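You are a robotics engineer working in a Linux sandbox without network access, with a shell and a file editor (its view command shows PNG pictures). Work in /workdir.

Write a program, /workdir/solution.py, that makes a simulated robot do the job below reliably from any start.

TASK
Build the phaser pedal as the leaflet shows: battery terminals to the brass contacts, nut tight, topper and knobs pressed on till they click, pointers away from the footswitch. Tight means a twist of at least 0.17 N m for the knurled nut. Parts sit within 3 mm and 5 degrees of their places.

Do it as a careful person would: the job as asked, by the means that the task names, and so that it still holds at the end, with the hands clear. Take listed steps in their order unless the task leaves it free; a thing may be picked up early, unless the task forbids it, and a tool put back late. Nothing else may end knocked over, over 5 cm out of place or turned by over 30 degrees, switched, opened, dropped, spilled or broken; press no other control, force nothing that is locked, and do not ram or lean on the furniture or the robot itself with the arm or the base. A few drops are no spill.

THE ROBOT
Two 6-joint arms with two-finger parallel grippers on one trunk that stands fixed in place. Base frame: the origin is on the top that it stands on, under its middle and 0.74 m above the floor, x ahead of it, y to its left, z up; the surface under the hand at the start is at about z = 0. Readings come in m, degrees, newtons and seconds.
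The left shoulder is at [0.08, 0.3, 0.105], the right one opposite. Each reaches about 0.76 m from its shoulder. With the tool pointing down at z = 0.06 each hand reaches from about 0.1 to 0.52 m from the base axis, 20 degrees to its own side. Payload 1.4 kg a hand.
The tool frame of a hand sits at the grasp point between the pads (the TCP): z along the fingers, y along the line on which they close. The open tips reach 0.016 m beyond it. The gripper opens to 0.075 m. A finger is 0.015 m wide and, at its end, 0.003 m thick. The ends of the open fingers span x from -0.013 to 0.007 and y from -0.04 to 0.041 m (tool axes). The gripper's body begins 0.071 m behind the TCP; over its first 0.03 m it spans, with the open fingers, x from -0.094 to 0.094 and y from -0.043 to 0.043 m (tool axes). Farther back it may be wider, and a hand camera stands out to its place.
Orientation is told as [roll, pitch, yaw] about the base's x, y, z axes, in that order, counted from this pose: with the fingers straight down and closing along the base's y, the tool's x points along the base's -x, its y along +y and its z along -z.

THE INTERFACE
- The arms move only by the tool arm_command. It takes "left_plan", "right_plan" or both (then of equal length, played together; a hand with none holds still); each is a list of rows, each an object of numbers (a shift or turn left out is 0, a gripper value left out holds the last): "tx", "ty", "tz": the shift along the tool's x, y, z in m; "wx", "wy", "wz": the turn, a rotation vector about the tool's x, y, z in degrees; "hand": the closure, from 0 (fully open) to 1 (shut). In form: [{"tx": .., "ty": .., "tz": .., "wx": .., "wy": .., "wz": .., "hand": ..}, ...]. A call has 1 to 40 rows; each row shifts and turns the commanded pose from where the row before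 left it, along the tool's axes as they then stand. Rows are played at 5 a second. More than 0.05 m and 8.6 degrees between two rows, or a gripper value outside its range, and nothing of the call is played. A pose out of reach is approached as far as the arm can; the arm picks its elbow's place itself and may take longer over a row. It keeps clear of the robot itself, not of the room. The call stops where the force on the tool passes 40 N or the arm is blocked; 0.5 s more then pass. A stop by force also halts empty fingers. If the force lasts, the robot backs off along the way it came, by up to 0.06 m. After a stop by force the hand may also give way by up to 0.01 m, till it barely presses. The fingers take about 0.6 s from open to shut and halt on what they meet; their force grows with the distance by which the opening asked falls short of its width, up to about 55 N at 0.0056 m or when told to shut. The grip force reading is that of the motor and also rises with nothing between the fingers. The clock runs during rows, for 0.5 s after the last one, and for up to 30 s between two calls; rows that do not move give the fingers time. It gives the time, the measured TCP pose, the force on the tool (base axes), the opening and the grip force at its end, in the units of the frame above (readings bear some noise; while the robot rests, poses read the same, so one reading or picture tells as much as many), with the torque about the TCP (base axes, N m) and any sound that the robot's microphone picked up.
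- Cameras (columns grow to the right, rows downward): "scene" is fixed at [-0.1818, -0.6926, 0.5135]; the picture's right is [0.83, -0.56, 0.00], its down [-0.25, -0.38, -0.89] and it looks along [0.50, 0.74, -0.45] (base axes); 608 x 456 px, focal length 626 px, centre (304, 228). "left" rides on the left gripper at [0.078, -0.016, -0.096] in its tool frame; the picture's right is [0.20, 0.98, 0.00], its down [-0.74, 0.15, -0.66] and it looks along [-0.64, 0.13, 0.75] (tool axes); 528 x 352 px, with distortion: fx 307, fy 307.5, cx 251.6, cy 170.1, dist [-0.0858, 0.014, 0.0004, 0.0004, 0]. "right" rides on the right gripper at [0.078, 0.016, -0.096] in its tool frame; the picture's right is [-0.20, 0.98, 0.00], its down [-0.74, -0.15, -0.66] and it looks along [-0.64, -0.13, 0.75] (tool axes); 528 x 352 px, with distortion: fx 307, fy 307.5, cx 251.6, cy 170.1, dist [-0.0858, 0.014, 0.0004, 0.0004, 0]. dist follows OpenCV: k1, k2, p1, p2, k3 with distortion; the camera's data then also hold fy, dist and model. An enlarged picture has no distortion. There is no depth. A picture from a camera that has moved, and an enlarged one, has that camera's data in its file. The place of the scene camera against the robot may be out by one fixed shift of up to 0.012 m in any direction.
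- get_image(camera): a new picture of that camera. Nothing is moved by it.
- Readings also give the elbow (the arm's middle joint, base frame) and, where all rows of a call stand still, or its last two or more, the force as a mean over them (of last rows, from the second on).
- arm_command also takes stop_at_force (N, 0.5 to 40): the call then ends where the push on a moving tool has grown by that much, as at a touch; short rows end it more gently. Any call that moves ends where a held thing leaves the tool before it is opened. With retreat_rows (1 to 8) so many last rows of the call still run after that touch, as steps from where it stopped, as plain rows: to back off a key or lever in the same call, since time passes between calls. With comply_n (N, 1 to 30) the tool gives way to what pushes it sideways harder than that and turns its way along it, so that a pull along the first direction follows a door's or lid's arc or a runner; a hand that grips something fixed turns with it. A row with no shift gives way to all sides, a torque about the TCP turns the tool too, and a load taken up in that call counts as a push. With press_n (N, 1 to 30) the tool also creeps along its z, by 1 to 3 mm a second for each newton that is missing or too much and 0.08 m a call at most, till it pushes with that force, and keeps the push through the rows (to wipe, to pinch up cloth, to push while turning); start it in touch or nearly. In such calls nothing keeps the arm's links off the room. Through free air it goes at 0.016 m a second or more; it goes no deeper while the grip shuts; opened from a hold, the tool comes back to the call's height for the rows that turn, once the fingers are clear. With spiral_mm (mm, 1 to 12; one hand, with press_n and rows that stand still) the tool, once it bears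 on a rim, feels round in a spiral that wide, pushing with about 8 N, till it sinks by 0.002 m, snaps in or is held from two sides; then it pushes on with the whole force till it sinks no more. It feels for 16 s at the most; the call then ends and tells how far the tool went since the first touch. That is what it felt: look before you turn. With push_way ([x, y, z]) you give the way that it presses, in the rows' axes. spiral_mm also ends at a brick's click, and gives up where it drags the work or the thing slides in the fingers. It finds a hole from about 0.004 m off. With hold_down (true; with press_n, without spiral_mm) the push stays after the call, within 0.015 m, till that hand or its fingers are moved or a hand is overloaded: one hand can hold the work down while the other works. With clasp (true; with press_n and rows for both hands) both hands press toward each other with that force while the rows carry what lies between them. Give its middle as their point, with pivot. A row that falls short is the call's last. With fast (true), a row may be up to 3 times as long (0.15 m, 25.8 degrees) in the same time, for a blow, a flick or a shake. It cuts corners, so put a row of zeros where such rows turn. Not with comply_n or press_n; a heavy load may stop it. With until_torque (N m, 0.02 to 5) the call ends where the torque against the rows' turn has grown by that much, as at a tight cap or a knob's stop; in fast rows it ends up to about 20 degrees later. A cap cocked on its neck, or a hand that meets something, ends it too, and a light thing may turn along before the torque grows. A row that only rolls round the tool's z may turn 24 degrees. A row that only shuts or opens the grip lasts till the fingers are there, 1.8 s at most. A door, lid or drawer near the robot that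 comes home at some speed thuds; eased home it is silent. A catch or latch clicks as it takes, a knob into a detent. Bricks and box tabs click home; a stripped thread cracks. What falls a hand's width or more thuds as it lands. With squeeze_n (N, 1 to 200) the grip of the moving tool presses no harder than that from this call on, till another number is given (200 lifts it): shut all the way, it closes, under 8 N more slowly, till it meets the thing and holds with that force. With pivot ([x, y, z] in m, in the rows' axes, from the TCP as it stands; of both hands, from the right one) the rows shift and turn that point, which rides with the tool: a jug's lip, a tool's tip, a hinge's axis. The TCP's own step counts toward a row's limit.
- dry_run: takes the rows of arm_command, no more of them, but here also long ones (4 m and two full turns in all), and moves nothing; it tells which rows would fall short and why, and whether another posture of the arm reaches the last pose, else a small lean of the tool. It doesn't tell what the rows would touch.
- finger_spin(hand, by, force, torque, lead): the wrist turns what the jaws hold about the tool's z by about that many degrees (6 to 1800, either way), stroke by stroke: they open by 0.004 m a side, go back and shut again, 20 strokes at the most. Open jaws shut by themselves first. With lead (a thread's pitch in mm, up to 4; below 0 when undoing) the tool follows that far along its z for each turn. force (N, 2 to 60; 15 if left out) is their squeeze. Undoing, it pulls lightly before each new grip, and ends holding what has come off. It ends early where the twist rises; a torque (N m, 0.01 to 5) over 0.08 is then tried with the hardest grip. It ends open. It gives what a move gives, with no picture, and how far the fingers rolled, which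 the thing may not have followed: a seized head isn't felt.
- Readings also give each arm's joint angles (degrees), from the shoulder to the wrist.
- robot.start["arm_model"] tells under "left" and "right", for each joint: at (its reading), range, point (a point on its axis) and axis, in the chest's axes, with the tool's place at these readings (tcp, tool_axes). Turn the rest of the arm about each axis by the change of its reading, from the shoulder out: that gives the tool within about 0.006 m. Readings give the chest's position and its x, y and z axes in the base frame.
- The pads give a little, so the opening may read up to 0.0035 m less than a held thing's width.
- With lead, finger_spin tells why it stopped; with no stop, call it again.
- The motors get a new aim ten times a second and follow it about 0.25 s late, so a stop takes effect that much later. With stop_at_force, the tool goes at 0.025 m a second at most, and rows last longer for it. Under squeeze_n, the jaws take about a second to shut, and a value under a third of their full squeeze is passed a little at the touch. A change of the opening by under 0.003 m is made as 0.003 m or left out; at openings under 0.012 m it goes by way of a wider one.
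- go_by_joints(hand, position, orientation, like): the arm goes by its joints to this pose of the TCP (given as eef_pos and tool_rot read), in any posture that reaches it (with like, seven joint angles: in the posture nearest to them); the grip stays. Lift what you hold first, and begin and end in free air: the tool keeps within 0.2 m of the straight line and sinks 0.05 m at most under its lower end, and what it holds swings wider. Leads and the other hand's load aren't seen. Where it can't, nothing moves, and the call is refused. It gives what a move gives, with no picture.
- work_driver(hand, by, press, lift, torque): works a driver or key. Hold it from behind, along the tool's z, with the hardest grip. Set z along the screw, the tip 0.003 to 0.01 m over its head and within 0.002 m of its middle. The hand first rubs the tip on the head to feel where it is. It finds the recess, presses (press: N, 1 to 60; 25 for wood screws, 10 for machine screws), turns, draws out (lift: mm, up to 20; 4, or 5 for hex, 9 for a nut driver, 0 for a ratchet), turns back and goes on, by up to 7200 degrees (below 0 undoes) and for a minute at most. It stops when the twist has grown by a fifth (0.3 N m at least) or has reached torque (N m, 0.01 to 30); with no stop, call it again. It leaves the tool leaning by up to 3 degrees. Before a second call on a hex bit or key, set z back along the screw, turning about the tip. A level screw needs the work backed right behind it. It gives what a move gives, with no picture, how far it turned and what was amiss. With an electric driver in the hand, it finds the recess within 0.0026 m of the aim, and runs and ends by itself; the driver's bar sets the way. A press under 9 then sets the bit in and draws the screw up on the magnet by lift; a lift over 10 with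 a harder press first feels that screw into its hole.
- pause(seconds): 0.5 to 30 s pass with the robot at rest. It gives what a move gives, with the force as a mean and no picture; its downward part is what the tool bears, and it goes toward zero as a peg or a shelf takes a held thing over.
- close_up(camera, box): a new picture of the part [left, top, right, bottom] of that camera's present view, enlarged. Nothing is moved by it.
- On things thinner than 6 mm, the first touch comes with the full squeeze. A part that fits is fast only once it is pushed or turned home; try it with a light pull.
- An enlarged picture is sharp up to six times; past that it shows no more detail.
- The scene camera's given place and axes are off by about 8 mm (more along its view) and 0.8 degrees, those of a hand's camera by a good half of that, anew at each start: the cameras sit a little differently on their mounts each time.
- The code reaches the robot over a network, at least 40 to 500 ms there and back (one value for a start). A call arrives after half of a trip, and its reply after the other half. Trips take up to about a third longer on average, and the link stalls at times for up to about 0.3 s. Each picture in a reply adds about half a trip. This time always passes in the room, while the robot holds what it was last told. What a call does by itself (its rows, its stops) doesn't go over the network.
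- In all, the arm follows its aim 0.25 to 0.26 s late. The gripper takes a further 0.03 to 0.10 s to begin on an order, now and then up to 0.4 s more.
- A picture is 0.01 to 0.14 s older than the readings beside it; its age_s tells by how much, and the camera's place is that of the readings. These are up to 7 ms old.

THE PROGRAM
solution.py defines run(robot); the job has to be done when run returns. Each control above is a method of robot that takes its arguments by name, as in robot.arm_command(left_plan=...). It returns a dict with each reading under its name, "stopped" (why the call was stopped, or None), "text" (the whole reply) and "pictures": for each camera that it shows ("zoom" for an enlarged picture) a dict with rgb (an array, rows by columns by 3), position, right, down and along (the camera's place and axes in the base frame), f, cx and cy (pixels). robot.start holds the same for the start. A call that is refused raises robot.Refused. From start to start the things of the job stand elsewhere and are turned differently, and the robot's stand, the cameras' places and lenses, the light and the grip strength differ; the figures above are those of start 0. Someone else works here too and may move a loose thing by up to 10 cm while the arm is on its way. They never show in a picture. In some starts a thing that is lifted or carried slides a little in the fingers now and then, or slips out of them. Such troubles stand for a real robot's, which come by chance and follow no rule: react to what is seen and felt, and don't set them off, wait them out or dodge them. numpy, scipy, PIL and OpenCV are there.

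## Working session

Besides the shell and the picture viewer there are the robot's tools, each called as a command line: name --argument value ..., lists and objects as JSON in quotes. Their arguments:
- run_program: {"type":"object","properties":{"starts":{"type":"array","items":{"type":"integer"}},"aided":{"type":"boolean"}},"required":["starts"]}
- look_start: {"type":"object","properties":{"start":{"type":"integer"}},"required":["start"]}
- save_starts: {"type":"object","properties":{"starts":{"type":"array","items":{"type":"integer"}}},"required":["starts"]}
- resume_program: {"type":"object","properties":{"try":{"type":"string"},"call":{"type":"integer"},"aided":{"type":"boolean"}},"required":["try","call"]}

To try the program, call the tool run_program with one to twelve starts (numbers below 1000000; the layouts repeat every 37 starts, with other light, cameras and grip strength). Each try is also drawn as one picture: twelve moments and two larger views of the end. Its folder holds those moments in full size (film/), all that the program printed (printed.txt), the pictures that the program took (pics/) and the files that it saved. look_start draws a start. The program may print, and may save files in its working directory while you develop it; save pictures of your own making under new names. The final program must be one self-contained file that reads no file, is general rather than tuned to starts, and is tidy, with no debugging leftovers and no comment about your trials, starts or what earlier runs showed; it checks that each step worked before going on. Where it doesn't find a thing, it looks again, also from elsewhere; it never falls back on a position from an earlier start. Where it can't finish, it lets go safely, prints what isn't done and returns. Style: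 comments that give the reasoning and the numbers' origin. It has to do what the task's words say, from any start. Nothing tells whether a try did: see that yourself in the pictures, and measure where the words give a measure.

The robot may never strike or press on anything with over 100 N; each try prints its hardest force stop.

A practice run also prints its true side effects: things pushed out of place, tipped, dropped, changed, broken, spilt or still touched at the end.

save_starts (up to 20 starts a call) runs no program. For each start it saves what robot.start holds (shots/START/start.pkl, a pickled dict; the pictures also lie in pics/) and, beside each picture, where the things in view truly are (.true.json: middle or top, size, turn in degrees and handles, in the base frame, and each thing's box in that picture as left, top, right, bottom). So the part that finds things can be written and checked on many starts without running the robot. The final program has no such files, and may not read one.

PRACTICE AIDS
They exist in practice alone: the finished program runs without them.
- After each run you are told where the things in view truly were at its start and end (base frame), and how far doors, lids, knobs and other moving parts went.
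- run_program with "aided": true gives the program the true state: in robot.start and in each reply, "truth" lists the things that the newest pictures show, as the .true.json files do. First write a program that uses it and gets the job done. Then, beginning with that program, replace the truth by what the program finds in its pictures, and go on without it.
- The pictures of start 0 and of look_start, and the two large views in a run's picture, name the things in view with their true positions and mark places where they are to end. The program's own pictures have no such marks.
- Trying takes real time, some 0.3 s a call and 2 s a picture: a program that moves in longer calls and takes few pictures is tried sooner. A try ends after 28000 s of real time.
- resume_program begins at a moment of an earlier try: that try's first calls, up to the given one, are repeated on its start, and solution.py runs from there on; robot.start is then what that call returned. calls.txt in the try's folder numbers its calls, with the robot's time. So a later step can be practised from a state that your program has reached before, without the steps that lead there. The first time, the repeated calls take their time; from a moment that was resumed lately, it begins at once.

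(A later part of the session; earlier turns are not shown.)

```bash
cd /workdir && sed -n 340,670p src/g_job.py; cat src/h_run.py
```

```text
        arm.load, arm.load_width = thing, grip.width
        self.eyes.look(arm, thing)
        trace(f"  held {thing.name}: {gap(thing.local, inv(grip.tool))}")   #DEV

    # -- Shifting a part that cannot be fitted from where or how it lies ----------------------

    def clear_places(self, thing):
        """Places on a part's tray, between those at which parts were first seen; the most open first."""
        homes = [part.home[:2, 3] for part in self.parts if part.arm is thing.arm and part.home is not None]
        others = [other.pose() for other in self.eyes.others(thing)]
        # The rails on which the board stood remain in its tray.
        others += [self.board.home] * (self.board.home is not None) + thing.awkward
        places = [(a + b) / 2 for a, b in combinations_with_replacement(homes, 2)]
        return sorted(places, key=lambda place: -min(norm(place - at[:2, 3]) for at in others))[:6]

    @staticmethod
    def landing(kind, tool, lean):
        """What is left to put right when a hand that holds a part so lets go at this lean: 100 for each quarter turn
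        by which the part comes to lie off upright, and the degrees through which it has to topple."""
        length, _, height = np.ptp(apply(pose(yaw=-yaw_of(tool)), np.vstack(kind.shape.solids)), axis=0)
        tipping = np.degrees(np.arctan2(length, height))        # rolled any further, it falls on its side
        roll = tilt_of(hand_pose((0, 0, 0), 0, lean) @ inv(tool))
        quarters = int(roll + 10 > tipping) + int(roll + 10 > 180 - tipping)       # 10 degrees are for safety
        return 100 * quarters + abs(roll - 90 * quarters)

    def set_downs(self, thing, grip, lean):
        """Poses in which a hand that leans so can bring a part down on its tray, the best first."""
        points, middle = np.vstack(thing.kind.shape.solids), thing.kind.shape.corners().mean(0)
        upright, poses = self.landing(thing.kind, grip.tool, lean) < 100, []
        for (rank, place), turn in product(enumerate(self.clear_places(thing)), range(0, 360, 15)):
            at = hand_pose((0, 0, 0), turn, lean) @ inv(grip.tool)
            at[:3, 3] += np.r_[place - apply(at, middle)[:2], TRAY - apply(at, points)[:, 2].min()]
            # Upright, it is to be turned as in its seat. Otherwise the pinch is to point at the shoulder,
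            # for then the wrist can lean either way about it.
            if upright:
                off = wrap(turn - yaw_of(grip.tool) - yaw_of(thing.goal()), thing.kind.period or 15)
            else:
                off = wrap(turn - 90 - grip.arm.swing_to(place), 180)
            poses.append((abs(off) + 10 * rank, at))
        return [at for _, at in sorted(poses, key=lambda each: each[0])]

    def can_leave(self, thing, grip, at):
        """Whether hand and part can come down to this pose of the part, with no other part beneath."""
        tool = at @ grip.tool
        return (tilt_of(tool @ DOWN) < LEANS[-1] + 3 and not self.lands_on_others(thing, thing.kind.shape, at, 4.0)
                and self.can_take(thing, grip, at) and self.gets_to(grip.arm, tool))

    def pinch_grips(self, thing, tool, width):
        """The grips of either hand that can take a part with the fingertips at this pose in it, or a little past."""
        at = thing.pose()
        floor = apply(at, np.vstack(thing.kind.shape.solids))[:, 2].min()
        past = min(5, apply(at @ tool, rect(-3.4, 7.6, 0, 0, 0))[:, 2].min() - floor - 1)
        grips = [Grip(arm, tool @ pose((0, 0, past - TIP)), width, spare)
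                 for arm, spare in product((thing.arm, self.other(thing.arm)), (14, 7))]
        return [grip for grip in grips if self.can_take(thing, grip, at)
                and self.gets_to(grip.arm, lifted(at @ grip.tool, 35), at @ grip.tool)]

    def shift_for(self, thing):
        """The grip with which to shift a part. Leaning 35 degrees one way and then the other, a hand rolls it by 70;
        it topples the rest of the way by itself. So a part that is upside down is first laid on its side."""
        at, ways = thing.pose(), []
        for (heading, middle, width), flip, turn in product(thing.kind.pinches, (0, 180), range(-180, 180, 5)):
            tool = hand_pose(middle, heading + flip, turn)
            take_lean, askew = tilt_of(at @ tool @ DOWN), abs((at @ tool)[2, 1])
            for lean in LEANS if take_lean < LEANS[-1] + 3 else ():
                left = self.landing(thing.kind, tool, lean)
                if 90 * (left // 100) < tilt_of(at) + 30:
                    ways.append((left + 0.7 * max(take_lean, abs(lean)) + 100 * askew, tool, width, lean))
        grips = {}
        for _, tool, width, lean in sorted(ways, key=lambda way: way[0]):
            if id(tool) not in grips:
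                grips[id(tool)] = self.pinch_grips(thing, tool, width)
            for grip in grips[id(tool)]:
                if any(self.can_leave(thing, grip, leave) for leave in self.set_downs(thing, grip, lean)):
                    trace(f"  shift {thing.name} by {grip.arm.side} w{width} leans {tilt_of(at @ tool @ DOWN):.0f} {lean} landing {self.landing(thing.kind, tool, lean):.0f}")   #DEV
                    return grip
        # A fresh look may show it otherwise, and what went wrong once may work then.
        thing.lose()
        self.failed.clear()
        raise Trouble(f"no hand can take the {thing.name} as it lies")

    def shift(self, thing):
        if tilt_of(thing.pose()) < 10:
            thing.awkward.append(thing.pose())
        self.withdraw()
        grip = self.shift_for(thing)
        self.fetch(thing, grip)
        self.set_down(grip.arm)

    def leave_for(self, thing, grip):
        """The pose in which to leave a part that is held so: on its tray, and as near upright as it gets."""
        leans = sorted(LEANS, key=lambda lean: self.landing(thing.kind, grip.tool, lean) + 0.7 * abs(lean))
        ways = [at for lean in leans for at in self.set_downs(thing, grip, lean)]
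        # The place where it was first seen is the best, unless a part has had to be shifted from there.
        fresh = all(norm(gap(at, thing.home)) > 25 for at in thing.awkward + [thing.pose()])
        ways.insert(0 if fresh else len(ways), thing.home)
        for at in ways:
            if self.can_leave(thing, grip, at):
                trace(f"  set down {thing.name} at {at[:3, 3]} t{tilt_of(at):.0f} y{yaw_of(at):.0f} lean {tilt_of(at @ grip.tool @ DOWN):.0f}")   #DEV
                return at
        raise Trouble(f"there is no place to set the {thing.name} down")

    def set_down(self, arm):
        """Touches the held part down with a light push and lets go. It will be looked for afresh."""
        thing = arm.load
        at = self.leave_for(thing, Grip(arm, inv(thing.local), arm.load_width, 7))
        tool = at @ inv(thing.local)
        self.travel(arm, tool)
        self.eyes.look(arm, thing)
        # It may have slid in the fingers on the way.
        points = np.vstack(thing.kind.shape.solids)
        tool = lifted(tool, apply(at, points)[:, 2].min() - apply(tool @ thing.local, points)[:, 2].min())
        arm.go(lifted(tool, 10), pace=15)
        arm.press(tool, 3, pace=2.5)
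        self.let_go(arm, None)
        thing.lose(fallen=True)
        arm.go(self.aloft(arm, arm.pose()))

    # -- Fitting ------------------------------------------------------------------------------

    @staticmethod
    def holding(thing, height, aside=(0, 0)):
        """The tool pose that holds a part this high over its seat, and so far aside."""
        return lifted(thing.on.pose() @ pose((*aside, 0)) @ thing.seat, height) @ inv(thing.local)

    def line_up(self, thing, aside):
        """Brings a held part to just over its seat, correcting on the way down so that no joint has to reverse."""
        arm, entry = thing.arm, thing.kind.entry
        for height in (13, 6, 4, 3.5, 3.5, None):
            miss = self.watch(thing)
            # The chamfers of pockets, pins and shafts lead in what is off by a millimetre.
            if height is None or (miss[2] < entry + 7 and norm(miss[:2] - aside) < 0.9):
                return
            arm.go(self.holding(thing, entry + height, aside), pace=15)

    def unsettle(self, thing):
        """After a push, the pedal and the part in the fingers may have given; board and shell have some play, too."""
        for each in (self.base, self.board, self.shell):
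            if each is self.base or each.done:
                each.loosen([0.4, 0.4, 0, 0, 0, 0.3])
        thing.loosen([0.3, 0.3, 0.4, 0.7, 0.7, 0.7])

    def insert(self, thing):
        """Lowers a held part into its seat with a light push. Where it lands on a rim it is lifted and aimed anew."""
        arm, kind = thing.arm, thing.kind
        self.travel(arm, self.holding(thing, kind.entry + 12))
        aside, caught = np.zeros(2), []
        for _ in range(6):
            self.line_up(thing, aside)
            # In stages of 7 mm, so that a part that is caught meets 3 N more at most.
            stages = int(np.ceil((kind.entry - kind.rest) / 7))
            for height in np.linspace(kind.entry, kind.rest, stages + 1)[1:]:
                arm.run(arm.route([self.holding(thing, height, aside)], 2.5))
                trace(f"  lowered {thing.name} to {height:.1f}: {thing.miss()} F {arm.push}")   #DEV
                if thing.miss()[2] > height + 4:
                    break
            else:
                arm.press(self.holding(thing, kind.rest, aside), 6)
            self.unsettle(thing)
            miss = self.watch(thing)
            # The fingertips may land on a pocket's wall first; a part that is level drops the rest of the way.
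            if miss[2] < kind.rest + (3.0 if kind.rest == 0 and norm(miss[3:5]) < 3 else 1.5):
                return
            trace(f" {thing.name} caught at {thing.miss()}")   #DEV
            # The pictures may be out by half a millimetre or more: the aim moves off where it seemed in line but stuck.
            caught.append(miss[:2])
            aside = max([np.zeros(2), *ring(0, 0, 0, 0.8, 8)[:, :2]],
                        key=lambda aim: min(1.5, *np.linalg.norm(caught - aim, axis=1)) - norm(aim) / 2)
            arm.go(self.holding(thing, kind.entry + 10, aside), pace=10)
        # It gets a fresh grip, and the pedal a fresh search: shoved along its length, it still matches in part.
        self.set_down(arm)
        self.base.lose()
        raise Trouble(f"the {thing.name} will not go into its seat")

    def snap(self, thing):
        """Presses harder step by step till the part clicks."""
        arm = thing.arm
        arm.heard.clear()
        for force in (12, 16, 19, 22, 25):
            arm.press(self.holding(thing, thing.miss()[2]), force)
            trace(f"  press {force}: F {arm.push} {thing.miss()} {arm.heard}")   #DEV
            if any("snap" in sound or "click" in sound for sound in arm.heard):
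                return self.unsettle(thing)
        raise Trouble(f"the {thing.name} did not click")

    def true_up(self, knob):
        """Takes a knob that has clicked on askew, and turns it with its pot till the pointer is right."""
        arm, grip = knob.arm, self.grip_for(knob)
        if grip is None:
            raise Trouble(f"there is no room to turn the {knob.name}")
        self.travel(arm, knob.pose() @ grip.tool, grip.opening())
        self.come_down(knob, grip)
        try:
            arm.stay(opening=0, squeeze_n=knob.kind.squeeze)
            turn = pose(yaw=-knob.miss()[5])
            arm.press(knob.pose() @ turn @ inv(knob.pose()) @ arm.pose(), 5, pace=3)
            knob.put(self.base, knob.local @ turn, [0.3, 0.3, 0.3, 0.5, 0.5, 3])
        finally:
            arm.relax(grip.width + 8)

    def over_nut(self, heading):
        """The fingertips just above the nut's foot, and so far above the shell that they cannot drag on it."""
        height = max(self.nut.miss()[2] + 1, 5)
        return hand_pose(self.nut.goal()[:3, 3] + (height + TIP) * UP, heading)

    def tighten(self):
        """Turns the nut down, stroke by stroke, till the wrist feels about twice the twist that is asked for."""
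        nut, arm = self.nut, self.nut.arm
        if abs(arm.opening - 40) > 3:
            arm.relax(40)
        if norm(gap(self.over_nut(0), arm.pose())[:3]) > 15:
            self.travel(arm, self.over_nut(0), 40)
            self.watch(nut)
            arm.go(lifted(self.over_nut(0), 20), pace=15)
        for _ in range(18):     # 6.4 mm of thread of 1 mm pitch take 11 strokes of 210 degrees
            # The wrist rolls 118 degrees either way from the heading of the arm itself.
            middle, heading = arm.swing_to(nut.pose()[:3, 3]), yaw_of(arm.pose())
            swing = [turn for turn in range(-115, 116, 5) if arm.reaches(self.over_nut(middle + turn))]
            if len(swing) < 12:
                raise Trouble("the hand has no room to turn the nut")
            start, sweep = middle + swing[-2], swing[-2] - swing[1]
            arm.roll(self.over_nut(heading), wrap(heading - middle) - swing[-2], 20)
            self.base.loosen([1, 1, 0, 0, 0, 1])
            lift = self.watch(nut)[2]
            if norm(gap(arm.pose(), self.over_nut(start))[:3]) > 2.5:
                arm.go(self.over_nut(start), pace=10)
            arm.stay(opening=0, squeeze_n=200)
            if abs(arm.opening - NUT_WIDTH) > 4:
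                raise Trouble("the fingers did not close on the nut")
            turned, twists = self.stroke(self.over_nut(start), sweep, lift)
            trace(f"  stroke from {lift:.2f}: {turned:.0f} of {sweep} {np.array(twists)}")   #DEV
            nut.put(self.base, pose(nut.seat[:3, 3] + (lift - turned / 360) * UP, yaw_of(nut.local) - turned),
                    [0.3, 0.3, 0.3, 0.5, 0.5, 4])
            arm.relax(40)
            if len(twists) > 1 and np.mean(twists[-2:]) > 0.27:
                return
        raise Trouble("the nut does not get tight")

    def stroke(self, begin, sweep, lift):
        """Turns the gripped nut clockwise. Returns how far, and the twists that were read once it began to bind."""
        arm, turned, twists = self.nut.arm, 0.0, []
        # It runs free for six turns, till it is seen on the shell. What surely is free is done in one go.
        free = min(sweep, 5.5 * 360 - self.turned, 360 * (lift - 0.4))
        if free > 30:
            arm.roll(begin, free, 20, 5)
            turned = free
        # The twist rises by 0.02 N m a degree at most. A push of 16 N keeps the pedal from turning along below 0.5 N m.
        while turned < sweep - 5 and len(twists) < 5 and not (len(twists) > 1 and twists[-1] > 0.36):
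            step = min(sweep - turned, 20 if arm.twist < 0.12 else 6)
            arm.press(begin @ pose(yaw=turned + step), 16, pace=6)
            turned += step
            trace(f"   turn {turned:.0f} M {arm.twist} F {arm.push} w {arm.opening:.1f}")   #DEV
            if arm.twist > 0.2:
                twists.append(arm.twist)
        self.turned += turned
        return turned, twists

    def let_go(self, arm, parent):
        """Eases the push and opens the fingers a little."""
        thing, arm.load = arm.load, None
        thing.hand_to(parent, [0.5, 0.5, 1, 1.5, 1.5, 1.5])
        arm.relax(40 if thing is self.nut else min(arm.load_width + 8, WIDEST))

    @staticmethod
    def seated(thing):
        """The task allows 3 mm and 5 degrees. Nut and topper may be turned any way."""
        miss = thing.miss()
        turn = tilt_of(inv(thing.goal()) @ thing.pose()) if thing.kind in (NUT, TOPPER) else norm(miss[3:])
        return norm(miss[:2]) < 2.5 and abs(miss[2]) < 1.5 and turn < 4

    def fit(self, thing):
        """Takes a part from wherever it has got to into its seat, and checks it there with the hand lifted off."""
        arm, kind = thing.arm, thing.kind
        for each in (self.base, thing):
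            if not each.found:
                self.find(each, self.other(arm) if arm.load else arm)
        thing.fast = thing.fast and norm(thing.miss()[:2]) < 5
        if thing.parent is None and (thing.fast or (self.seated(thing) and not kind.snaps and kind is not NUT)):
            thing.hand_to(self.base, np.zeros(6))       # it has fallen into its seat, or was only lost from view
        elif not thing.fast:
            self.stand_by(self.other(arm))
            if arm.load is None:
                grip = self.grip_for(thing)
                if grip is None:
                    return self.shift(thing)
                self.fetch(thing, grip)
            self.insert(thing)
            checkpoint(self, "in " + thing.name)   #DEV
            if kind.snaps:
                self.snap(thing)
            thing.fast = kind.snaps or kind is NUT
            self.let_go(arm, self.base)
        elif kind.pointer and abs(thing.miss()[5]) > 2:
            self.true_up(thing)
        self.stand_by(self.other(arm))
        if kind is NUT:
            self.tighten()
        arm.go(self.aloft(arm, arm.pose()))
        self.base.loosen([1, 1, 0, 0, 0, 1])
        self.watch(thing)
        if not self.seated(thing):
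            raise Trouble(f"the {thing.name} is not in its seat")
        thing.done = True
        trace(f" done {thing.name} {thing.miss()}")   #DEV
        checkpoint(self, "done " + thing.name)   #DEV

    def give_up(self, arm):
        """Sets a held part down, and lifts the hand clear."""
        if arm.load is not None:
            self.set_down(arm)
        elif arm.opening < 30:
            arm.relax(30)
        self.travel(arm, self.viewpoints(arm)[0])

    def build(self):
        self.survey()
        for part in self.parts:
            for _ in range(20):
                try:
                    # A part that is still held gets a fresh grip, unless it was the pedal that had moved.
                    for arm in self.arms:
                        if arm.load is not None and self.base.found:
                            self.give_up(arm)
                    if not part.done:
                        self.fit(part)
                except Trouble as trouble:
                    print(f"Trying again: {trouble}.")
                    trace(f"  TROUBLE {trouble}")   #DEV
                    checkpoint(self, "trouble " + part.name)   #DEV
            if not (part.done or part.fast):
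                return
from g_job import *


def run(robot):
    job = Job(robot)
    try:
        job.build()
    except Exception as trouble:        # whatever has gone wrong, the hands are still to let go and draw back
        print(f"Stopped: {trouble}.")
    for arm in job.leaving_order():
        try:
            job.give_up(arm)
        except Trouble as trouble:
            print(f"The {arm.side} hand could not be cleared: {trouble}.")
    left = [part.name for part in job.parts if not part.done]
    print("Not done: " + ", ".join(left) + "." if left else "The pedal is built.")
```

```bash
cd /workdir && cat src/a_geom.py && cat tmp/exk.py && cat tmp/fal5.py
```

```text
"""Builds the phaser pedal from its kit.

The leaflet's order is: two jacks with their noses outward, the battery with its terminals to the brass contacts,
the circuit board, the shell, the knurled nut, the topper, and three knobs (black on MIX, red on DEPTH, cream on SPEED)
with their pointers away from the footswitch.

The parts fit to about a millimetre, while the hands are a centimetre or more from where they are read. So nothing is
placed by the readings alone. Models of the parts' edges are fitted to enlarged pictures from both hand cameras, and
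one Kalman filter turns these fits into the poses of the parts and the errors of the arms and cameras. One hand works
while the other stands aside and watches. Each step is checked by sight, grip width, click or twist; a part that has
been moved, dropped or knocked over is sought again, stood up if need be, and fitted anew.
"""

from dataclasses import dataclass, replace
from functools import lru_cache
from itertools import combinations_with_replacement, product

import cv2
import numpy as np
from scipy.spatial import ConvexHull
from scipy.spatial.transform import Rotation


# ---------------------------------------------------------------------------------------------
# Poses. Everything inside the program is in millimetres and degrees; a pose is a 4 x 4 matrix.
# ---------------------------------------------------------------------------------------------

def pose(place=(0, 0, 0), yaw=0.0, pitch=0.0, roll=0.0):
    out = np.eye(4)
    out[:3, :3] = Rotation.from_euler("xyz", [roll, pitch, yaw], degrees=True).as_matrix()
    out[:3, 3] = place
    return out


def inv(a):
    out = np.eye(4)
    out[:3, :3] = a[:3, :3].T
    out[:3, 3] = -a[:3, :3].T @ a[:3, 3]
    return out


def apply(a, points):
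    return np.asarray(points, float) @ a[:3, :3].T + a[:3, 3]


def nudge(a, step):
    """The pose shifted by step[:3] and turned about its own origin by step[3:] (outer axes)."""
    out = a.copy()
    out[:3, 3] += step[:3]
    out[:3, :3] = cv2.Rodrigues(np.radians(np.asarray(step[3:], float)))[0] @ a[:3, :3]
    return out


def gap(a, b):
    """The step that nudges b into a."""
    turn = Rotation.from_matrix(a[:3, :3] @ b[:3, :3].T).as_rotvec(degrees=True)
    return np.r_[a[:3, 3] - b[:3, 3], turn]


def wrap(angle, period=360.0):
    return (angle + period / 2) % period - period / 2


def yaw_of(a):
    """The heading of a pose, taken from its y axis so that it also serves a hand that points down."""
    return np.degrees(np.arctan2(-a[0, 1], a[1, 1]))


def tilt_of(a):
    return np.degrees(np.arccos(np.clip(a[2, 2], -1, 1)))


def lifted(a, height):
    return nudge(a, [0, 0, height, 0, 0, 0])


def norm(v):
    return float(np.linalg.norm(v))


def unit(v):
    return v / np.linalg.norm(v, axis=-1, keepdims=True)


# The tool's axes with the fingers straight down, closing along y.
DOWN = np.diag([-1.0, 1.0, -1.0, 1.0])


def hand_pose(place, yaw=0.0, pitch=0.0, roll=0.0):
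    """A tool pose: fingers down, leaning by pitch and roll in its own heading yaw."""
    return pose(place, yaw, pitch, roll) @ DOWN


# ---------------------------------------------------------------------------------------------
# Shapes: the edges that a thing shows in a picture, and convex solids that hide what is behind.
# ---------------------------------------------------------------------------------------------

def ring(x, y, z, radius, sides=24, phase=0.0):
    angle = np.radians(phase) + np.arange(sides) * 2 * np.pi / sides
    return np.c_[x + radius * np.cos(angle), y + radius * np.sin(angle), np.full(sides, float(z))]


def rect(x0, x1, y0, y1, z):
    return np.array([[x0, y0, z], [x1, y0, z], [x1, y1, z], [x0, y1, z]], float)


class Shape:
    def __init__(self):
        self.lines = []     # (start, end, weight) of every sharp edge
        self.tubes = []     # (start, end, radius, weight): their outline depends on the view
        self.solids = []    # corner points of convex solids
        self._planes = None

    def loop(self, points, weight=1.0, closed=True):
        points = np.asarray(points, float)
        ends = np.roll(points, -1, 0) if closed else points[1:]
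        self.lines += [(a, b, weight) for a, b in zip(points, ends)]

    def solid(self, *points):
        self.solids.append(np.vstack(points))

    def prism(self, low, high, weights=(1, 1, 1)):
        """A convex solid between two outlines; the weights are of its lower, upright and upper edges."""
        self.solid(low, high)
        if weights[0]:
            self.loop(low, weights[0])
        if weights[1]:
            self.lines += [(a, b, weights[1]) for a, b in zip(low, high)]
        if weights[2]:
            self.loop(high, weights[2])

    def box(self, x0, x1, y0, y1, z0, z1, weights=(1, 1, 1)):
        self.prism(rect(x0, x1, y0, y1, z0), rect(x0, x1, y0, y1, z1), weights)

    def post(self, x, y, z0, z1, radius, weights=(1, 1, 1)):
        """An upright cylinder."""
        self.prism(ring(x, y, z0, radius), ring(x, y, z1, radius), (weights[0], 0, weights[2]))
        self.tubes.append((np.array([x, y, z0], float), np.array([x, y, z1], float), radius, weights[1]))

    def add(self, other, at):
        """Builds another shape in at a pose; returns the whole."""
        self.lines += [(apply(at, a), apply(at, b), w) for a, b, w in other.lines]
        self.tubes += [(apply(at, a), apply(at, b), r, w) for a, b, r, w in other.tubes]
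        self.solids += [apply(at, s) for s in other.solids]
        self._planes = None
        return self

    def corners(self):
        """The corners of the box round it."""
        points = np.vstack(self.solids)
        return np.stack(np.meshgrid(*zip(points.min(0), points.max(0))), -1).reshape(-1, 3)

    def segments(self, eye):
        """Starts, ends and weights of all edges as seen from the point eye, hidden ones included."""
        found = list(self.lines)
        for a, b, radius, weight in self.tubes:
            axis = (b - a) / norm(b - a)
            toward = (eye - a) - axis * ((eye - a) @ axis)
            cos = min(radius / norm(toward), 1.0)
            toward = toward / norm(toward)
            for side in (-1, 1):
                out = radius * (cos * toward + side * np.sqrt(1 - cos * cos) * np.cross(axis, toward))
                found.append((a + out, b + out, weight))
        if not found:
            return np.zeros((0, 3)), np.zeros((0, 3)), np.zeros(0)
        return tuple(np.array(column, float) for column in zip(*found))

    def hides(self, eye, points, grow=-0.12):
        """Which points lie behind or in a solid. Shrunk a little, a solid leaves its own edges in view."""
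        if self._planes is None:
            self._planes = []
            for corners in self.solids:
                middle = corners.mean(0)
                planes = np.unique(ConvexHull(corners).equations.round(6), axis=0)
                self._planes.append((planes, middle, np.linalg.norm(corners - middle, axis=1).max()))
        rays = points - eye
        length2 = (rays * rays).sum(1)
        hidden = np.zeros(len(points), bool)
        for planes, middle, radius in self._planes:
            to_middle = middle - eye
            miss2 = to_middle @ to_middle - (rays @ to_middle) ** 2 / length2
            near = np.nonzero((miss2 < (radius + 2 * abs(grow)) ** 2) & ~hidden)[0]
            if not len(near):
                continue
            rate = rays[near] @ planes[:, :3].T
            rate[np.abs(rate) < 1e-9] = 1e-9
            cross = -(planes[:, :3] @ eye + planes[:, 3] - grow) / rate
            enter = np.where(rate < 0, cross, 0).max(1)
            leave = np.where(rate > 0, cross, 1).min(1)
            hidden[near] = enter < leave
        return hidden

    def shades(self, at, points, margin, side):
        """Whether the shape at this pose hides any of these points from far above (side 1) or below (side -1)."""
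        return self.hides(apply(inv(at), at[:3, 3] + (0, 0, side * 5000)), apply(inv(at), points), margin).any()
def main(robot):
    late = robot.start['time_s'] > 800
    job = restore(robot, '/workdir/runs/044_start65/ck735.pkl' if late else '/workdir/runs/044_start57/ck619.pkl')
    Job.survey = lambda self: None
    try:
        job.build()
    except Exception as e:
        print(traceback.format_exc())
    print([(p.name, p.done) for p in job.parts[6:]])
"""how far accepted fallen fits lay from the line of sight of their enlargement"""
from lib import *
import subprocess
S=load()
runs=subprocess.run("grep -l 'found fallen' /workdir/runs/0[34]*/trace.txt",shell=True,capture_output=True,text=True).stdout.split()
out={}
K={'jack':S.JACK,'battery':S.BATTERY,'board':S.BOARD,'shell':S.SHELL,'nut':S.NUT,'topper':S.TOPPER,'knob':S.RED_KNOB}
for r in runs:
    try: d,st,log=runlog(os.path.dirname(r))
    except Exception: continue
    for e in log:
        if e[0]=='call' and e[1]=='close_up': z=e[3]['zoom'];box=e[2]['box']
        if e[0]=='fit' and 'found fallen' in e[2]:
            n=[k for k in K if k in e[2]][0]
            if box[0]==0 or box[1]==0 or box[2]==528 or box[3]==352: continue
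            m=S.apply(S.inv(e[3])@e[4],K[n].mark);ray=S.unit(np.array([(264-z['cx'])/z['f'],(176-z['cy'])/z['f'],1]))
            out.setdefault(n,[]).append((round(float(np.linalg.norm(np.cross(m,ray)))),os.path.basename(d)[:3]+os.path.basename(d)[9:]))
for n,v in out.items(): print(n,K[n].patch,len(v),np.quantile([a for a,_ in v],[.5,.9]),sorted(v)[-7:])
```

```bash
cd /workdir && cat src/d_parts.py && cat src/e_arm.py
```

```text
from a_geom import *


# ---------------------------------------------------------------------------------------------
# The kit. Sizes are measured from enlarged pictures of the parts. Each part's origin is the
# middle of its underside; x runs from the footswitch to the knobs and y to the left of that.
# ---------------------------------------------------------------------------------------------

PLATE = 5.5                                     # the base plate's top, on which jacks, battery and shell stand
JACK_SEATS = [(28.0, -14.2), (28.0, 14.2)]
BATTERY_SEAT = (-19.0, 0.0)
STANDOFFS, STANDOFF_TOP, PIN_TOP = (3.0, 60.0), 25.6, 32.5
BOARD_X = 31.5
FOOTSWITCH_X, BUSHING_TOP = -49.0, 57.3
POTS = [(19.0, 0.0), (46.0, -14.0), (46.0, 14.0)]      # MIX, DEPTH, SPEED
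SHELL_HEIGHT, NUT_WIDTH = 42.0, 24.0
TOPPER_FOOT, KNOB_FOOT = 57.9, 48.9             # where these sit once they have clicked


def add_pocket(shape, x, y, half_x, half_y, top, wall=2.06, bevel=1.12):
    outer = [rect(x - half_x, x + half_x, y - half_y, y + half_y, z) for z in (PLATE, top)]
    inner = [rect(x - half_x + wall, x + half_x - wall, y - half_y + wall, y + half_y - wall, z)
             for z in (PLATE, top - bevel)]
    for outline, weight in zip(outer + inner, (0.7, 1, 0.5, 1)):
        shape.loop(outline, weight)
    for k in range(4):
        shape.solid(*[outline[[k, (k + 1) % 4]] for outline in outer + inner])


def base_shape():
    shape = Shape()
    shape.box(-74.8, 74.8, -31.8, 31.8, 0, PLATE, (0.3, 0, 1))
    for x, y in JACK_SEATS:
        add_pocket(shape, x, y, 10.33, 11.34, 10.47)
    add_pocket(shape, *BATTERY_SEAT, 15.53, 25.58, 11.44)
    for side in (-1, 1):
        x = BATTERY_SEAT[0] + side * 6.53
        shape.box(x - 3, x + 3, -24.9, -23.9, 11, 17.4, (0, 1, 1))
        for y in (-22.5, 22.5):
            x = side * 65.5
            shape.box(x - 3.07, x + 3.07, y - 3.07, y + 3.07, PLATE, 19.4)
            shape.prism(rect(x - 3.07, x + 3.07, y - 3.07, y + 3.07, 19.4),
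                        rect(x - 1.1, x + 1.1, y - 1.1, y + 1.1, 21.5), (0, 0.5, 0.5))
    for x in STANDOFFS:
        shape.prism(ring(x, 0, PLATE, 4.18, 6), ring(x, 0, 24.3, 4.18, 6))
        shape.solid(ring(x, 0, 24.3, 4.18, 6), ring(x, 0, STANDOFF_TOP, 3.3, 6))
        shape.post(x, 0, STANDOFF_TOP, PIN_TOP - 1.5, 1.83, (0, 1, 0))
    x = FOOTSWITCH_X
    shape.box(x - 8.27, x + 8.27, -8.67, 8.67, PLATE, 42.5)
    shape.post(x, 0, 42.5, 55.4, 5.97, (1, 1, 0.5))
    shape.solid(ring(x, 0, 55.4, 5.97), ring(x, 0, BUSHING_TOP, 4.9))
    shape.post(x, 0, BUSHING_TOP, 64.1, 4.0, (0.5, 1, 0.5))
    shape.prism(ring(x, 0, 64.1, 4.0), ring(x, 0, 65.4, 3.03), (0, 0, 1))
    return shape


def jack_shape():
    shape, nose = Shape(), Shape()
    shape.box(-8, 8, -9, 9, 0, 19.5)
    nose.post(0, 0, 0, 8.7, 5)
    nose.loop(ring(0, 0, 8.7, 3))
    return shape.add(nose, pose((0, -9, 10.2), roll=90))


def battery_shape():
    shape = Shape()
    shape.box(-12.8, 12.8, -21.1, 22.5, 0, 16.3)
    shape.loop([[-12.8, -11.4, 0], [-12.8, -11.4, 16.3], [12.8, -11.4, 16.3], [12.8, -11.4, 0]], closed=False)
    return shape


def board_shape():
    shape = Shape()
    shape.box(-34, 34, -23, 23, 0, 1.6, (0.5, 0, 1))
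    for x in STANDOFFS:
        shape.loop(ring(x - BOARD_X, 0, 1.6, 2.69, 16))
    for x, y in POTS:
        x -= BOARD_X
        shape.post(x, y, 1.6, 9.8, 7.8)
        shape.prism(ring(x, y, 9.8, 7.8), ring(x, y, 11.2, 6.83), (0, 0, 0.7))
        shape.post(x, y, 11.2, 22.3, 4.23)
        shape.post(x, y, 22.3, 33, 3, (0.5, 1, 0.5))
        shape.prism(ring(x, y, 33, 3), ring(x, y, 34, 2), (0, 0, 0.7))
    shape.box(-27.1, -9.3, 12.1, 19.9, 1.6, 5.6)
    return shape


def shell_shape():
    shape = Shape()
    shape.box(-72, 72, -29.1, 29.1, 0, SHELL_HEIGHT)
    shape.loop(ring(FOOTSWITCH_X, 0, SHELL_HEIGHT, 6.57))
    for x, y in POTS:
        shape.loop(ring(x, y, SHELL_HEIGHT, 4.96))
    for y in (-29.1, 29.1):
        shape.loop([[21.6, y, 0], [21.6, y, 17.3], [34.3, y, 17.3], [34.3, y, 0]], closed=False)
    return shape


def nut_shape():
    shape = Shape()
    shape.prism(ring(0, 0, 0, 12.63, 12), ring(0, 0, 9, 12.63, 12), (1, 0.3, 1))
    for z in (0, 9):
        shape.loop(ring(0, 0, z, 6.38))
    return shape


def topper_shape():
    shape = Shape()
    shape.post(0, 0, 0, 12, 10)
    shape.solid(ring(0, 0, 12, 10), ring(0, 0, 13.5, 6))
    shape.loop(ring(0, 0, 0, 4.3))
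    return shape


def knob_shape():
    shape = Shape()
    shape.post(0, 0, 0, 16, 8)
    shape.prism(ring(0, 0, 16, 8), ring(0, 0, 17, 7), (0, 0, 0.7))
    shape.loop(rect(0.85, 7.5, -1, 1, 17.1), 2)
    shape.loop(ring(0, 0, 0, 3.3))
    return shape


def gripper_shape(opening):
    return shaped_gripper(round(float(opening), 1))


@lru_cache(maxsize=16)
def shaped_gripper(opening):
    """The two fingers, which flare away from the camera, and the body behind them (tool axes)."""
    levels = [rect(-3.4, 7.6, -0.45, 1.54, 16), rect(-27.6, 8.0, 0.37, 6.42, -12.9),
              rect(-45.4, 9.4, 1.0, 14.76, -35), rect(-59.8, 9.5, 1.48, 21.29, -52)]
    finger, shape = Shape(), Shape()
    for k in range(3):
        finger.prism(levels[k], levels[k + 1], (k == 0, 1, 0))
    finger.solid(levels[3], rect(-94, 12, 1.5, 26, -71))
    for side in (-1, 1):
        shape.add(finger, np.diag([1, side, 1, 1]) @ pose((0, opening / 2, 0)))
    shape.solid(rect(-94, 20, -43, 43, -71), rect(-94, 20, -43, 43, -160))
    return shape


def bracket_shape():
    """The rest of the gripper's body, on the camera's side, where it hides nothing from that camera."""
    shape = Shape()
    shape.box(20, 100, -43, 43, -160, -71)
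    return shape


@dataclass(eq=False)
class Kind:
    """What is known beforehand of one kind of part."""
    shape: Shape
    colour: tuple           # log red/green, log blue/green and log green, as Picture.log has them; one or more
    mark: tuple             # a point at which that colour shows
    patch: float            # about how wide the colour is there
    dark: tuple = ()        # points that are darker than the rest of their face; they tell how it is turned
    period: float = 360     # the turn after which it looks the same; 0 where it is round
    pointer: int = 0        # 1 where it has a light pointer, -1 where a dark one
    stands: tuple = (6.0, 3.0)      # the height of its underside, give or take: on its tray or else on the table
    holds: tuple = ()       # where the fingertips may go, and its width there; the best first
    dodge: tuple = (0, 0, 0)    # how far the fingertips move from there for each degree by which the hand leans
    turns: tuple = (0, 180)     # the headings with which a hand can hold it
    pinches: tuple = ()     # heading, middle and width of each line along which it can be pinched to be shifted
    tilts: tuple = ()       # by about how much it may lean after a fall
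    squeeze: float = 25.0   # newtons
    entry: float = 0.0      # how far above its seat it first meets the pedal
    rest: float = 0.0       # how far above its seat it stops under a light push
    snaps: bool = False


ANY_WAY = range(-165, 181, 15)
BASE = Kind(base_shape(), (-0.26, 0.46, 4.3), (FOOTSWITCH_X, 0, 25), 18, stands=(1.5, 0.3))
JACK = Kind(jack_shape(), (0.07, -0.09, 4.15), (0, 0, 15), 16, tilts=(0, 30, 60, 90),
            holds=(((0, 0, 8), 16),), turns=(-90, 90), entry=5.0,
            pinches=((90, (0, 0, 9.8), 16), (0, (0, -4.35, 10.2), 26.7)))
# Footswitch and standoff leave the fingers no room by the battery's middle, so it is held by its black cap.
# A hand that leans would come down on the footswitch's plunger, unless it holds on still nearer the end.
BATTERY = Kind(battery_shape(), (0.39, -0.84, 4.9), (0, 5, 10), 26, tilts=(0, 25, 55, 90),
               dark=((0, -16, 16.3), (-12.8, -16, 8), (12.8, -16, 8)),
               holds=(((0, -16.5, 7.3), 25.6),), dodge=(0, -0.5, 0.2), turns=(-90,), squeeze=40, entry=6.0,
               pinches=((90, (0, 0.7, 8.2), 25.6), (0, (0, -0.4, 8.2), 45.8)))
# The board's green looks warmer where it faces the tray. Off its rails, its edges lie too low for the fingers, and it
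# is held by the bushings of two pots.
BOARD = Kind(board_shape(), ((-0.34, -0.43, 4.6), (-0.12, -0.47, 4.5)), (0, 0, 1.6), 46, stands=(15.0, 7.5),
             tilts=(0, 20, 50, 100, 120, 180), holds=(((15, 0, -5), 46), ((14.5, 0, 14.5), 36.5)),
             entry=PIN_TOP - STANDOFF_TOP, pinches=((0, (14.5, 0, 0.8), 46), (90, (0, 0, 0.8), 68)))
# Where small parts stand close by the shell, it is held high enough for the fingertips to stay above them.
SHELL = Kind(shell_shape(), (0.32, 0.47, 4.25), (0, 0, 36), 80, tilts=(0, 15, 35), entry=23.0,
             dark=tuple((x, y, SHELL_HEIGHT) for x, y in POTS + [(FOOTSWITCH_X, 0)]),
             holds=tuple(((x, 0, z), 58.2) for x, z in ((0, 16), (0, 26), (-25, 26), (25, 26))),
             pinches=tuple((0, (x, 0, 31), 58.2) for x in (0, -25, 25)))
NUT = Kind(nut_shape(), (0.30, -0.68, 4.3), (0, 0, 7), 22, period=30, tilts=(0, 25, 55, 90),
           holds=(((0, 0, 1.8), NUT_WIDTH),), turns=ANY_WAY, squeeze=50, entry=19.0, rest=6.4,
           pinches=tuple((turn, (0, 0, 4.5), NUT_WIDTH) for turn in range(15, 180, 30)))
ROUND = dict(period=0, tilts=(0, 25, 60, 90, 120, 155, 180), turns=ANY_WAY, squeeze=50, snaps=True)
TOPPER = Kind(topper_shape(), (0.24, -1.15, 5.05), (0, 0, 12), 18, holds=(((0, 0, 3), 20),), entry=9.0, rest=1.3,
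              pinches=tuple((turn, (0, 0, 6), 20) for turn in range(0, 180, 10)), **ROUND)
KNOB = dict(shape=knob_shape(), mark=(0, 0, 17), patch=14, holds=(((0, 0, 4.5), 16),), entry=10.8, rest=1.0,
            pinches=tuple((turn, (0, 0, 8), 16) for turn in range(0, 180, 10)), **ROUND)
BLACK_KNOB = Kind(colour=(0.07, -0.10, 4.05), pointer=1, **KNOB)
CREAM_KNOB = Kind(colour=(0.12, -0.22, 5.15), pointer=-1, **KNOB)
RED_KNOB = Kind(colour=(0.98, -0.15, 4.15), pointer=1, **KNOB)
from b_edges import *
from c_belief import *


# ---------------------------------------------------------------------------------------------
# The arms.
# ---------------------------------------------------------------------------------------------

class Trouble(Exception):
    """A step could not be done."""


def camera_pose(data):
    out = pose(1000 * np.array(data["position"]))
    out[:3, :3] = Rotation.from_matrix(np.c_[data["right"], data["down"], data["along"]]).as_matrix()
    return out


WIDEST = 75.0       # the gripper's opening
TIP = 16.0          # how far the fingertips reach beyond the TCP


class Arm(Uncertain):
    """One arm. Its true pose is its reading, corrected by six joint offsets and by the momentary slack."""

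    JOINTS = [0, 1, 3, 4, 5, 6]     # the third of the seven readings is not a joint
    # Friction lets each joint rest about this far (degrees) behind its aim, either way.
    PLAY = np.array([0.13, 0.25, 0.25, 0.22, 0.20, 0.15])
    # The joints act as springs of 80 and 10 N m a radian: their lag against the force read under a steady push.
    STIFFNESS = np.radians([80, 80, 80, 10, 10, 10])
    # What constant offsets leave unexplained: backlash and bending, which change as the arm moves.
    SLACK = np.array([0.9, 0.9, 0.9, 0.25, 0.25, 0.25])
    TOUCH = 5.0     # newtons; in free air, friction alone reads as an upward push of up to 4

    def __init__(self, robot, belief, side):
        self.robot, self.belief, self.side = robot, belief, side
        self.sign = 1 if side == "left" else -1
        start = robot.start
        model, chest = start["arm_model"][side], 1000 * np.array(start["chest position"])
        self.zero = np.array(model["at"])[self.JOINTS]
        self.range = np.array(model["range"])[self.JOINTS]
        self.points = chest + 1000 * np.array(model["point"])[self.JOINTS]
        axes = np.array(model["axis"])[self.JOINTS]
        self.axes = axes / np.linalg.norm(axes, axis=1, keepdims=True)
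        self.home = pose(chest + 1000 * np.array(model["tcp"]))
        self.home[:3, :3] = Rotation.from_matrix(np.array(model["tool_axes"]).T).as_matrix()

        # The tool is said to lie 2 to 6 degrees from its reading: about 2 degrees a joint.
        self.offsets, self.slack = np.zeros(6), np.zeros(6)
        self.offset_slot = belief.claim(np.full(6, 2.0), self.correct_offsets)
        self.slack_slot = belief.claim(self.SLACK, self.correct_slack)
        self.q = self.zero
        self.take(start)
        self.aim = self.q
        self.load, self.load_width, self.heard = None, 0.0, []

        self.lens = start["pictures"][side]
        self.told_mount = inv(self.chain(self.q)[0]) @ camera_pose(self.lens)
        self.camera = Frame(belief, self, self.told_mount, [6, 6, 6, 0.6, 0.6, 0.6])

    def correct_offsets(self, step):
        self.offsets = self.offsets + step

    def correct_slack(self, step):
        self.slack = self.slack + step

    def chain(self, q):
        """The tool's pose at these joint angles, and how it moves per degree of each joint."""
        link, points, axes = np.eye(4), [], []
        for point, axis, angle in zip(self.points, self.axes, np.radians(q - self.zero)):
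            points.append(apply(link, point))
            axes.append(link[:3, :3] @ axis)
            turn = np.eye(4)
            turn[:3, :3] = cv2.Rodrigues(axis * angle)[0]
            turn[:3, 3] = point - turn[:3, :3] @ point
            link = link @ turn
        tool = link @ self.home
        return tool, np.c_[np.radians(np.cross(axes, tool[:3, 3] - points)), axes].T

    def solve(self, tool, q):
        """The joint angles near q that give this pose, and how far they miss it."""
        for _ in range(40):
            now, rates = self.chain(q)
            miss = gap(tool, now)
            if norm(miss) < 1e-3:
                break
            step = np.linalg.solve(rates.T @ rates + 1e-3 * np.eye(6), rates.T @ miss)
            q = q + step * min(1, 20 / np.abs(step).max())
        return wrap(q), norm(miss)

    def pose(self):
        return nudge(self.chain(self.q + self.offsets)[0], self.slack)

    def rates(self):
        out = np.zeros((6, len(self.belief.cov)))
        out[:, self.offset_slot] = self.chain(self.q + self.offsets)[1]
        out[:, self.slack_slot] = np.eye(6)
        return out

    def swing_to(self, place):
        """The heading from the shoulder to a place."""
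        x, y = place[:2] - self.points[0, :2]
        return np.degrees(np.arctan2(y, x))

    def joints_for(self, tool, margin=0.0):
        """The joint readings at which the tool truly has this pose; None where it is out of reach."""
        # The search starts from the rest posture, swung toward the goal with the wrist rolled to suit.
        swing = self.swing_to(tool[:3, 3])
        guess = np.r_[-self.sign * swing, self.zero[1:5], self.sign * wrap(yaw_of(tool) - swing)]
        q, miss = self.solve(nudge(tool, -self.slack), guess)
        q = q - self.offsets
        inside = np.all((q > self.range[:, 0] + margin) & (q < self.range[:, 1] - margin))
        return q if miss < 0.1 and inside else None

    def reaches(self, *tools):
        """Plans keep two degrees from the joints' ends, for the corrections that later pictures bring."""
        return all(self.joints_for(tool, 2.0) is not None for tool in tools)

    def take(self, reply):
        """Takes in the readings. The farther the arm has moved, the less holds of its slack."""
        roll, pitch, yaw = reply[self.side + "_tool_rot"]
        q = self.solve(hand_pose(1000 * np.array(reply[self.side + "_eef_pos"]), yaw, pitch, roll),
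                       np.array(reply[self.side + "_joint angles"])[self.JOINTS])[0]
        self.forget(np.exp(-(8 + np.abs(q - self.q).sum()) / 150))      # the 8 stands for the reading's own noise
        self.q = q
        self.opening = 1000 * reply[self.side + "_gripper_width"]
        self.push, self.twist = reply[self.side + "_force"][2], reply[self.side + "_moment"][2]

    def forget(self, kept):
        self.slack = self.slack * kept
        self.belief.fade(self.slack_slot, kept, self.SLACK * np.sqrt(1 - kept ** 2))

    def span(self):
        """The true gap between the fingers; on a load the pads give, and it reads less."""
        return self.opening if self.load is None else max(self.opening, self.load_width)

    def box_round(self, points, margin):
        """The box of the camera's view that holds these points with a margin (mm) round them."""
        lens, size = self.lens, np.array(self.lens["rgb"].shape[1::-1])
        local = apply(inv(self.camera.pose()), points)
        if local[:, 2].min() < 30:
            return None
        flat = np.clip(local[:, :2] / local[:, 2:], -1.3, 1.3)
        flat = flat * (1 + lens["dist"][0] * (flat ** 2).sum(1, keepdims=True))
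        pixels = lens["f"] * flat + (lens["cx"], lens["cy"])
        wanted = np.ptp(pixels, axis=0) + 2 * margin * lens["f"] / local[:, 2].mean()
        half = size / 2 * np.clip((wanted / size).max(), 1 / 5.5, 1)       # sharp up to six times
        middle = np.clip((pixels.min(0) + pixels.max(0)) / 2, half, size - half)
        return np.r_[middle - half, middle + half]

    def picture(self, box=None):
        """The hand camera's view, or a box of it, without distortion."""
        self.forget(0.99)       # even at rest the joints creep, by some tenths of a millimetre a minute
        height, width = self.lens["rgb"].shape[:2]
        box = [0, 0, width, height] if box is None else [int(round(v)) for v in box]
        return Picture(self.call(self.robot.close_up, camera=self.side, box=box)["pictures"]["zoom"], self.camera)

    def rows(self, path):
        """One row for each set of joint aims. Rows count from the last aim, not from where the arm is."""
        rows, last = [], self.chain(self.aim)[0]
        for q in path:
            now = self.chain(q)[0]
            step = inv(last) @ now
            turn = Rotation.from_matrix(step[:3, :3]).as_rotvec(degrees=True)
            rows.append(dict(zip(("tx", "ty", "tz", "wx", "wy", "wz"), map(float, np.r_[step[:3, 3] / 1000, turn]))))
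            last = now
        return rows

    def call(self, control, rows=None, **arguments):
        if rows is not None:
            arguments[self.side + "_plan"] = rows
        try:
            return control(**arguments)
        except self.robot.Refused as refusal:
            raise Trouble(f"a call for the {self.side} arm was refused ({refusal})") from refusal

    def clears(self, *tools):
        """Whether the arm can pass through these poses without meeting the robot's body; only the robot knows that."""
        aims = [self.aim] + [self.joints_for(tool) for tool in tools]
        if any(q is None for q in aims):
            return False
        path = [q for a, b in zip(aims, aims[1:]) for q in np.linspace(a, b, 2 + int(np.abs(b - a).max() / 25))[1:]]
        text = self.call(self.robot.dry_run, self.rows(path))["text"]
        trace(f"   dry {text[:260]}")   #DEV
        return "fall short" not in text

    def play(self, path, opening=None, **options):
        rows = self.rows(path)
        if opening is not None:
            rows[0]["hand"] = float(np.clip(1 - opening / WIDEST, 0, 1))
        reply = self.call(self.robot.arm_command, rows, **options)
        self.take(reply)
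        self.aim = self.q if reply["stopped"] else path[-1]
        self.heard += [line for line in reply["text"].splitlines() if line.startswith("heard")]
        # The pads give by 3.5 mm at most; fingers that have closed further than that have lost their hold.
        if self.load is not None and self.opening < self.load_width - 6:
            lost, self.load = self.load, None
            lost.lose(fallen=True)
            raise Trouble(f"the {lost.name} slipped out of the fingers")
        return reply

    def run(self, path, opening=None, **options):
        """Plays a path of any length and comes to rest."""
        path = path + path[-1:]
        for first in range(0, len(path), 40):
            reply = self.play(path[first:first + 40], opening, **options)
            if reply["stopped"]:
                break
        return reply

    def stay(self, rows=1, opening=None, **options):
        return self.play([self.aim] * rows, opening, **options)

    def route(self, tools, pace):
        """Joint aims, one a row, through these true poses at no more than pace (mm a row)."""
        path, begin, last, lag = [], self.pose(), self.q, self.aim - self.q
        for tool in tools:
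            end = self.joints_for(tool)
            if end is None:
                raise Trouble(f"the {self.side} hand cannot reach {tool[:3, 3].round()}")
            step = gap(tool, begin)
            # The aim leads each joint by its play, in the direction in which that joint has to go.
            moving = np.clip((end - last) / 0.15, -1, 1)
            lead = self.PLAY * moving + np.clip(lag, -self.PLAY, self.PLAY) * (1 - np.abs(moving))
            # A row may turn by 8.6 degrees; the eased middle of a leg is 1.3 times as fast as its mean.
            rates = np.array([self.chain(q)[1] @ (end + lead - last - lag) for q in np.linspace(last, end, 5)])
            shift, turn = np.linalg.norm(rates.reshape(-1, 2, 3), axis=2).max(0)
            count = max(2, int(np.ceil(1.3 * max(shift / pace, turn / 7.8))))
            share = np.cumsum(np.minimum(np.sin(np.pi * (np.arange(count) + 0.5) / count), 0.7))
            for part in share / share[-1]:
                q = last + part * (end - last)
                # The TCP lies 44 mm off the wrist's axis; it keeps to a straight line, except in a wide swing.
                if norm(step[3:]) < 15 or norm(step[:3]) < 30:
                    midway = self.chain(q + self.offsets)[0]
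                    midway[:3, 3] = begin[:3, 3] + part * step[:3] - self.slack[:3]
                    q = self.solve(midway, q + self.offsets)[0] - self.offsets
                path.append(q + lag + (lead - lag) * part)
            begin, last, lag = tool, end, lead
        return path

    def go(self, *tools, pace=35.0, opening=None, **options):
        """Moves through these true poses in free air."""
        reply = self.run(self.route(tools, pace), opening, **options)
        # Unless the hand has met something, more lag than friction explains is sag; the next move makes up for it.
        if self.push < self.TOUCH:
            self.aim = self.q + np.clip(self.aim - self.q, -1.5 * self.PLAY, 1.5 * self.PLAY)
        if reply["stopped"] or "leant on" in reply["text"] or norm(gap(tools[-1], self.pose())[:3]) > 25:
            raise Trouble(f"the {self.side} hand was held up on its way")

    def bearing(self, q, force):
        """How far beyond q the joints must aim for the tool to push straight down, without leaning or sliding."""
        return -force * np.degrees(self.chain(q + self.offsets)[1][2]) / 1000 / self.STIFFNESS

    def press(self, tool, force, pace=5.0, **options):
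        """Moves the aim at pace (mm a row) to where the tool would push that hard at this true pose."""
        q = self.joints_for(tool)
        if q is None:
            raise Trouble(f"the {self.side} hand cannot reach {tool[:3, 3].round()}")
        return self.ease(q + self.bearing(q, force), pace, **options)

    def ease(self, aim, pace, **options):
        way = norm(gap(self.chain(aim)[0], self.chain(self.aim)[0]))
        return self.run(list(np.linspace(self.aim, aim, 2 + int(way / pace)))[1:], **options)

    def relax(self, opening=None):
        """Takes the push off, and only then opens the fingers."""
        if np.any(np.abs(self.aim - self.q) > 2 * self.PLAY):
            self.ease(self.q, 8.0)
        return self.stay(1, opening)

    def roll(self, begin, by, twirl, force=0.0, **options):
        """Turns the tool about its own axis from the true pose begin, at twirl degrees a row, pushing with a force."""
        count = int(np.ceil(abs(by) / twirl)) + 1
        share = np.cumsum(np.r_[0, 0.5, np.ones(count - 2), 0.5])
        aims = [self.joints_for(begin @ pose(yaw=turn)) for turn in by * share / share[-1]]
        if any(q is None for q in aims):
            raise Trouble(f"the {self.side} hand cannot turn that far")
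        lead = self.PLAY * np.clip(np.gradient(aims, axis=0) / 0.05, -1, 1)
        path = np.array([q + ahead + self.bearing(q, force) for q, ahead in zip(aims, lead)])
        # What differs at the outset is made up over the first rows.
        path += np.outer(np.maximum(1 - np.arange(len(path)) / min(4, count), 0), self.aim - path[0])
        return self.run(list(path[1:]), fast=twirl > 8, **options)
```

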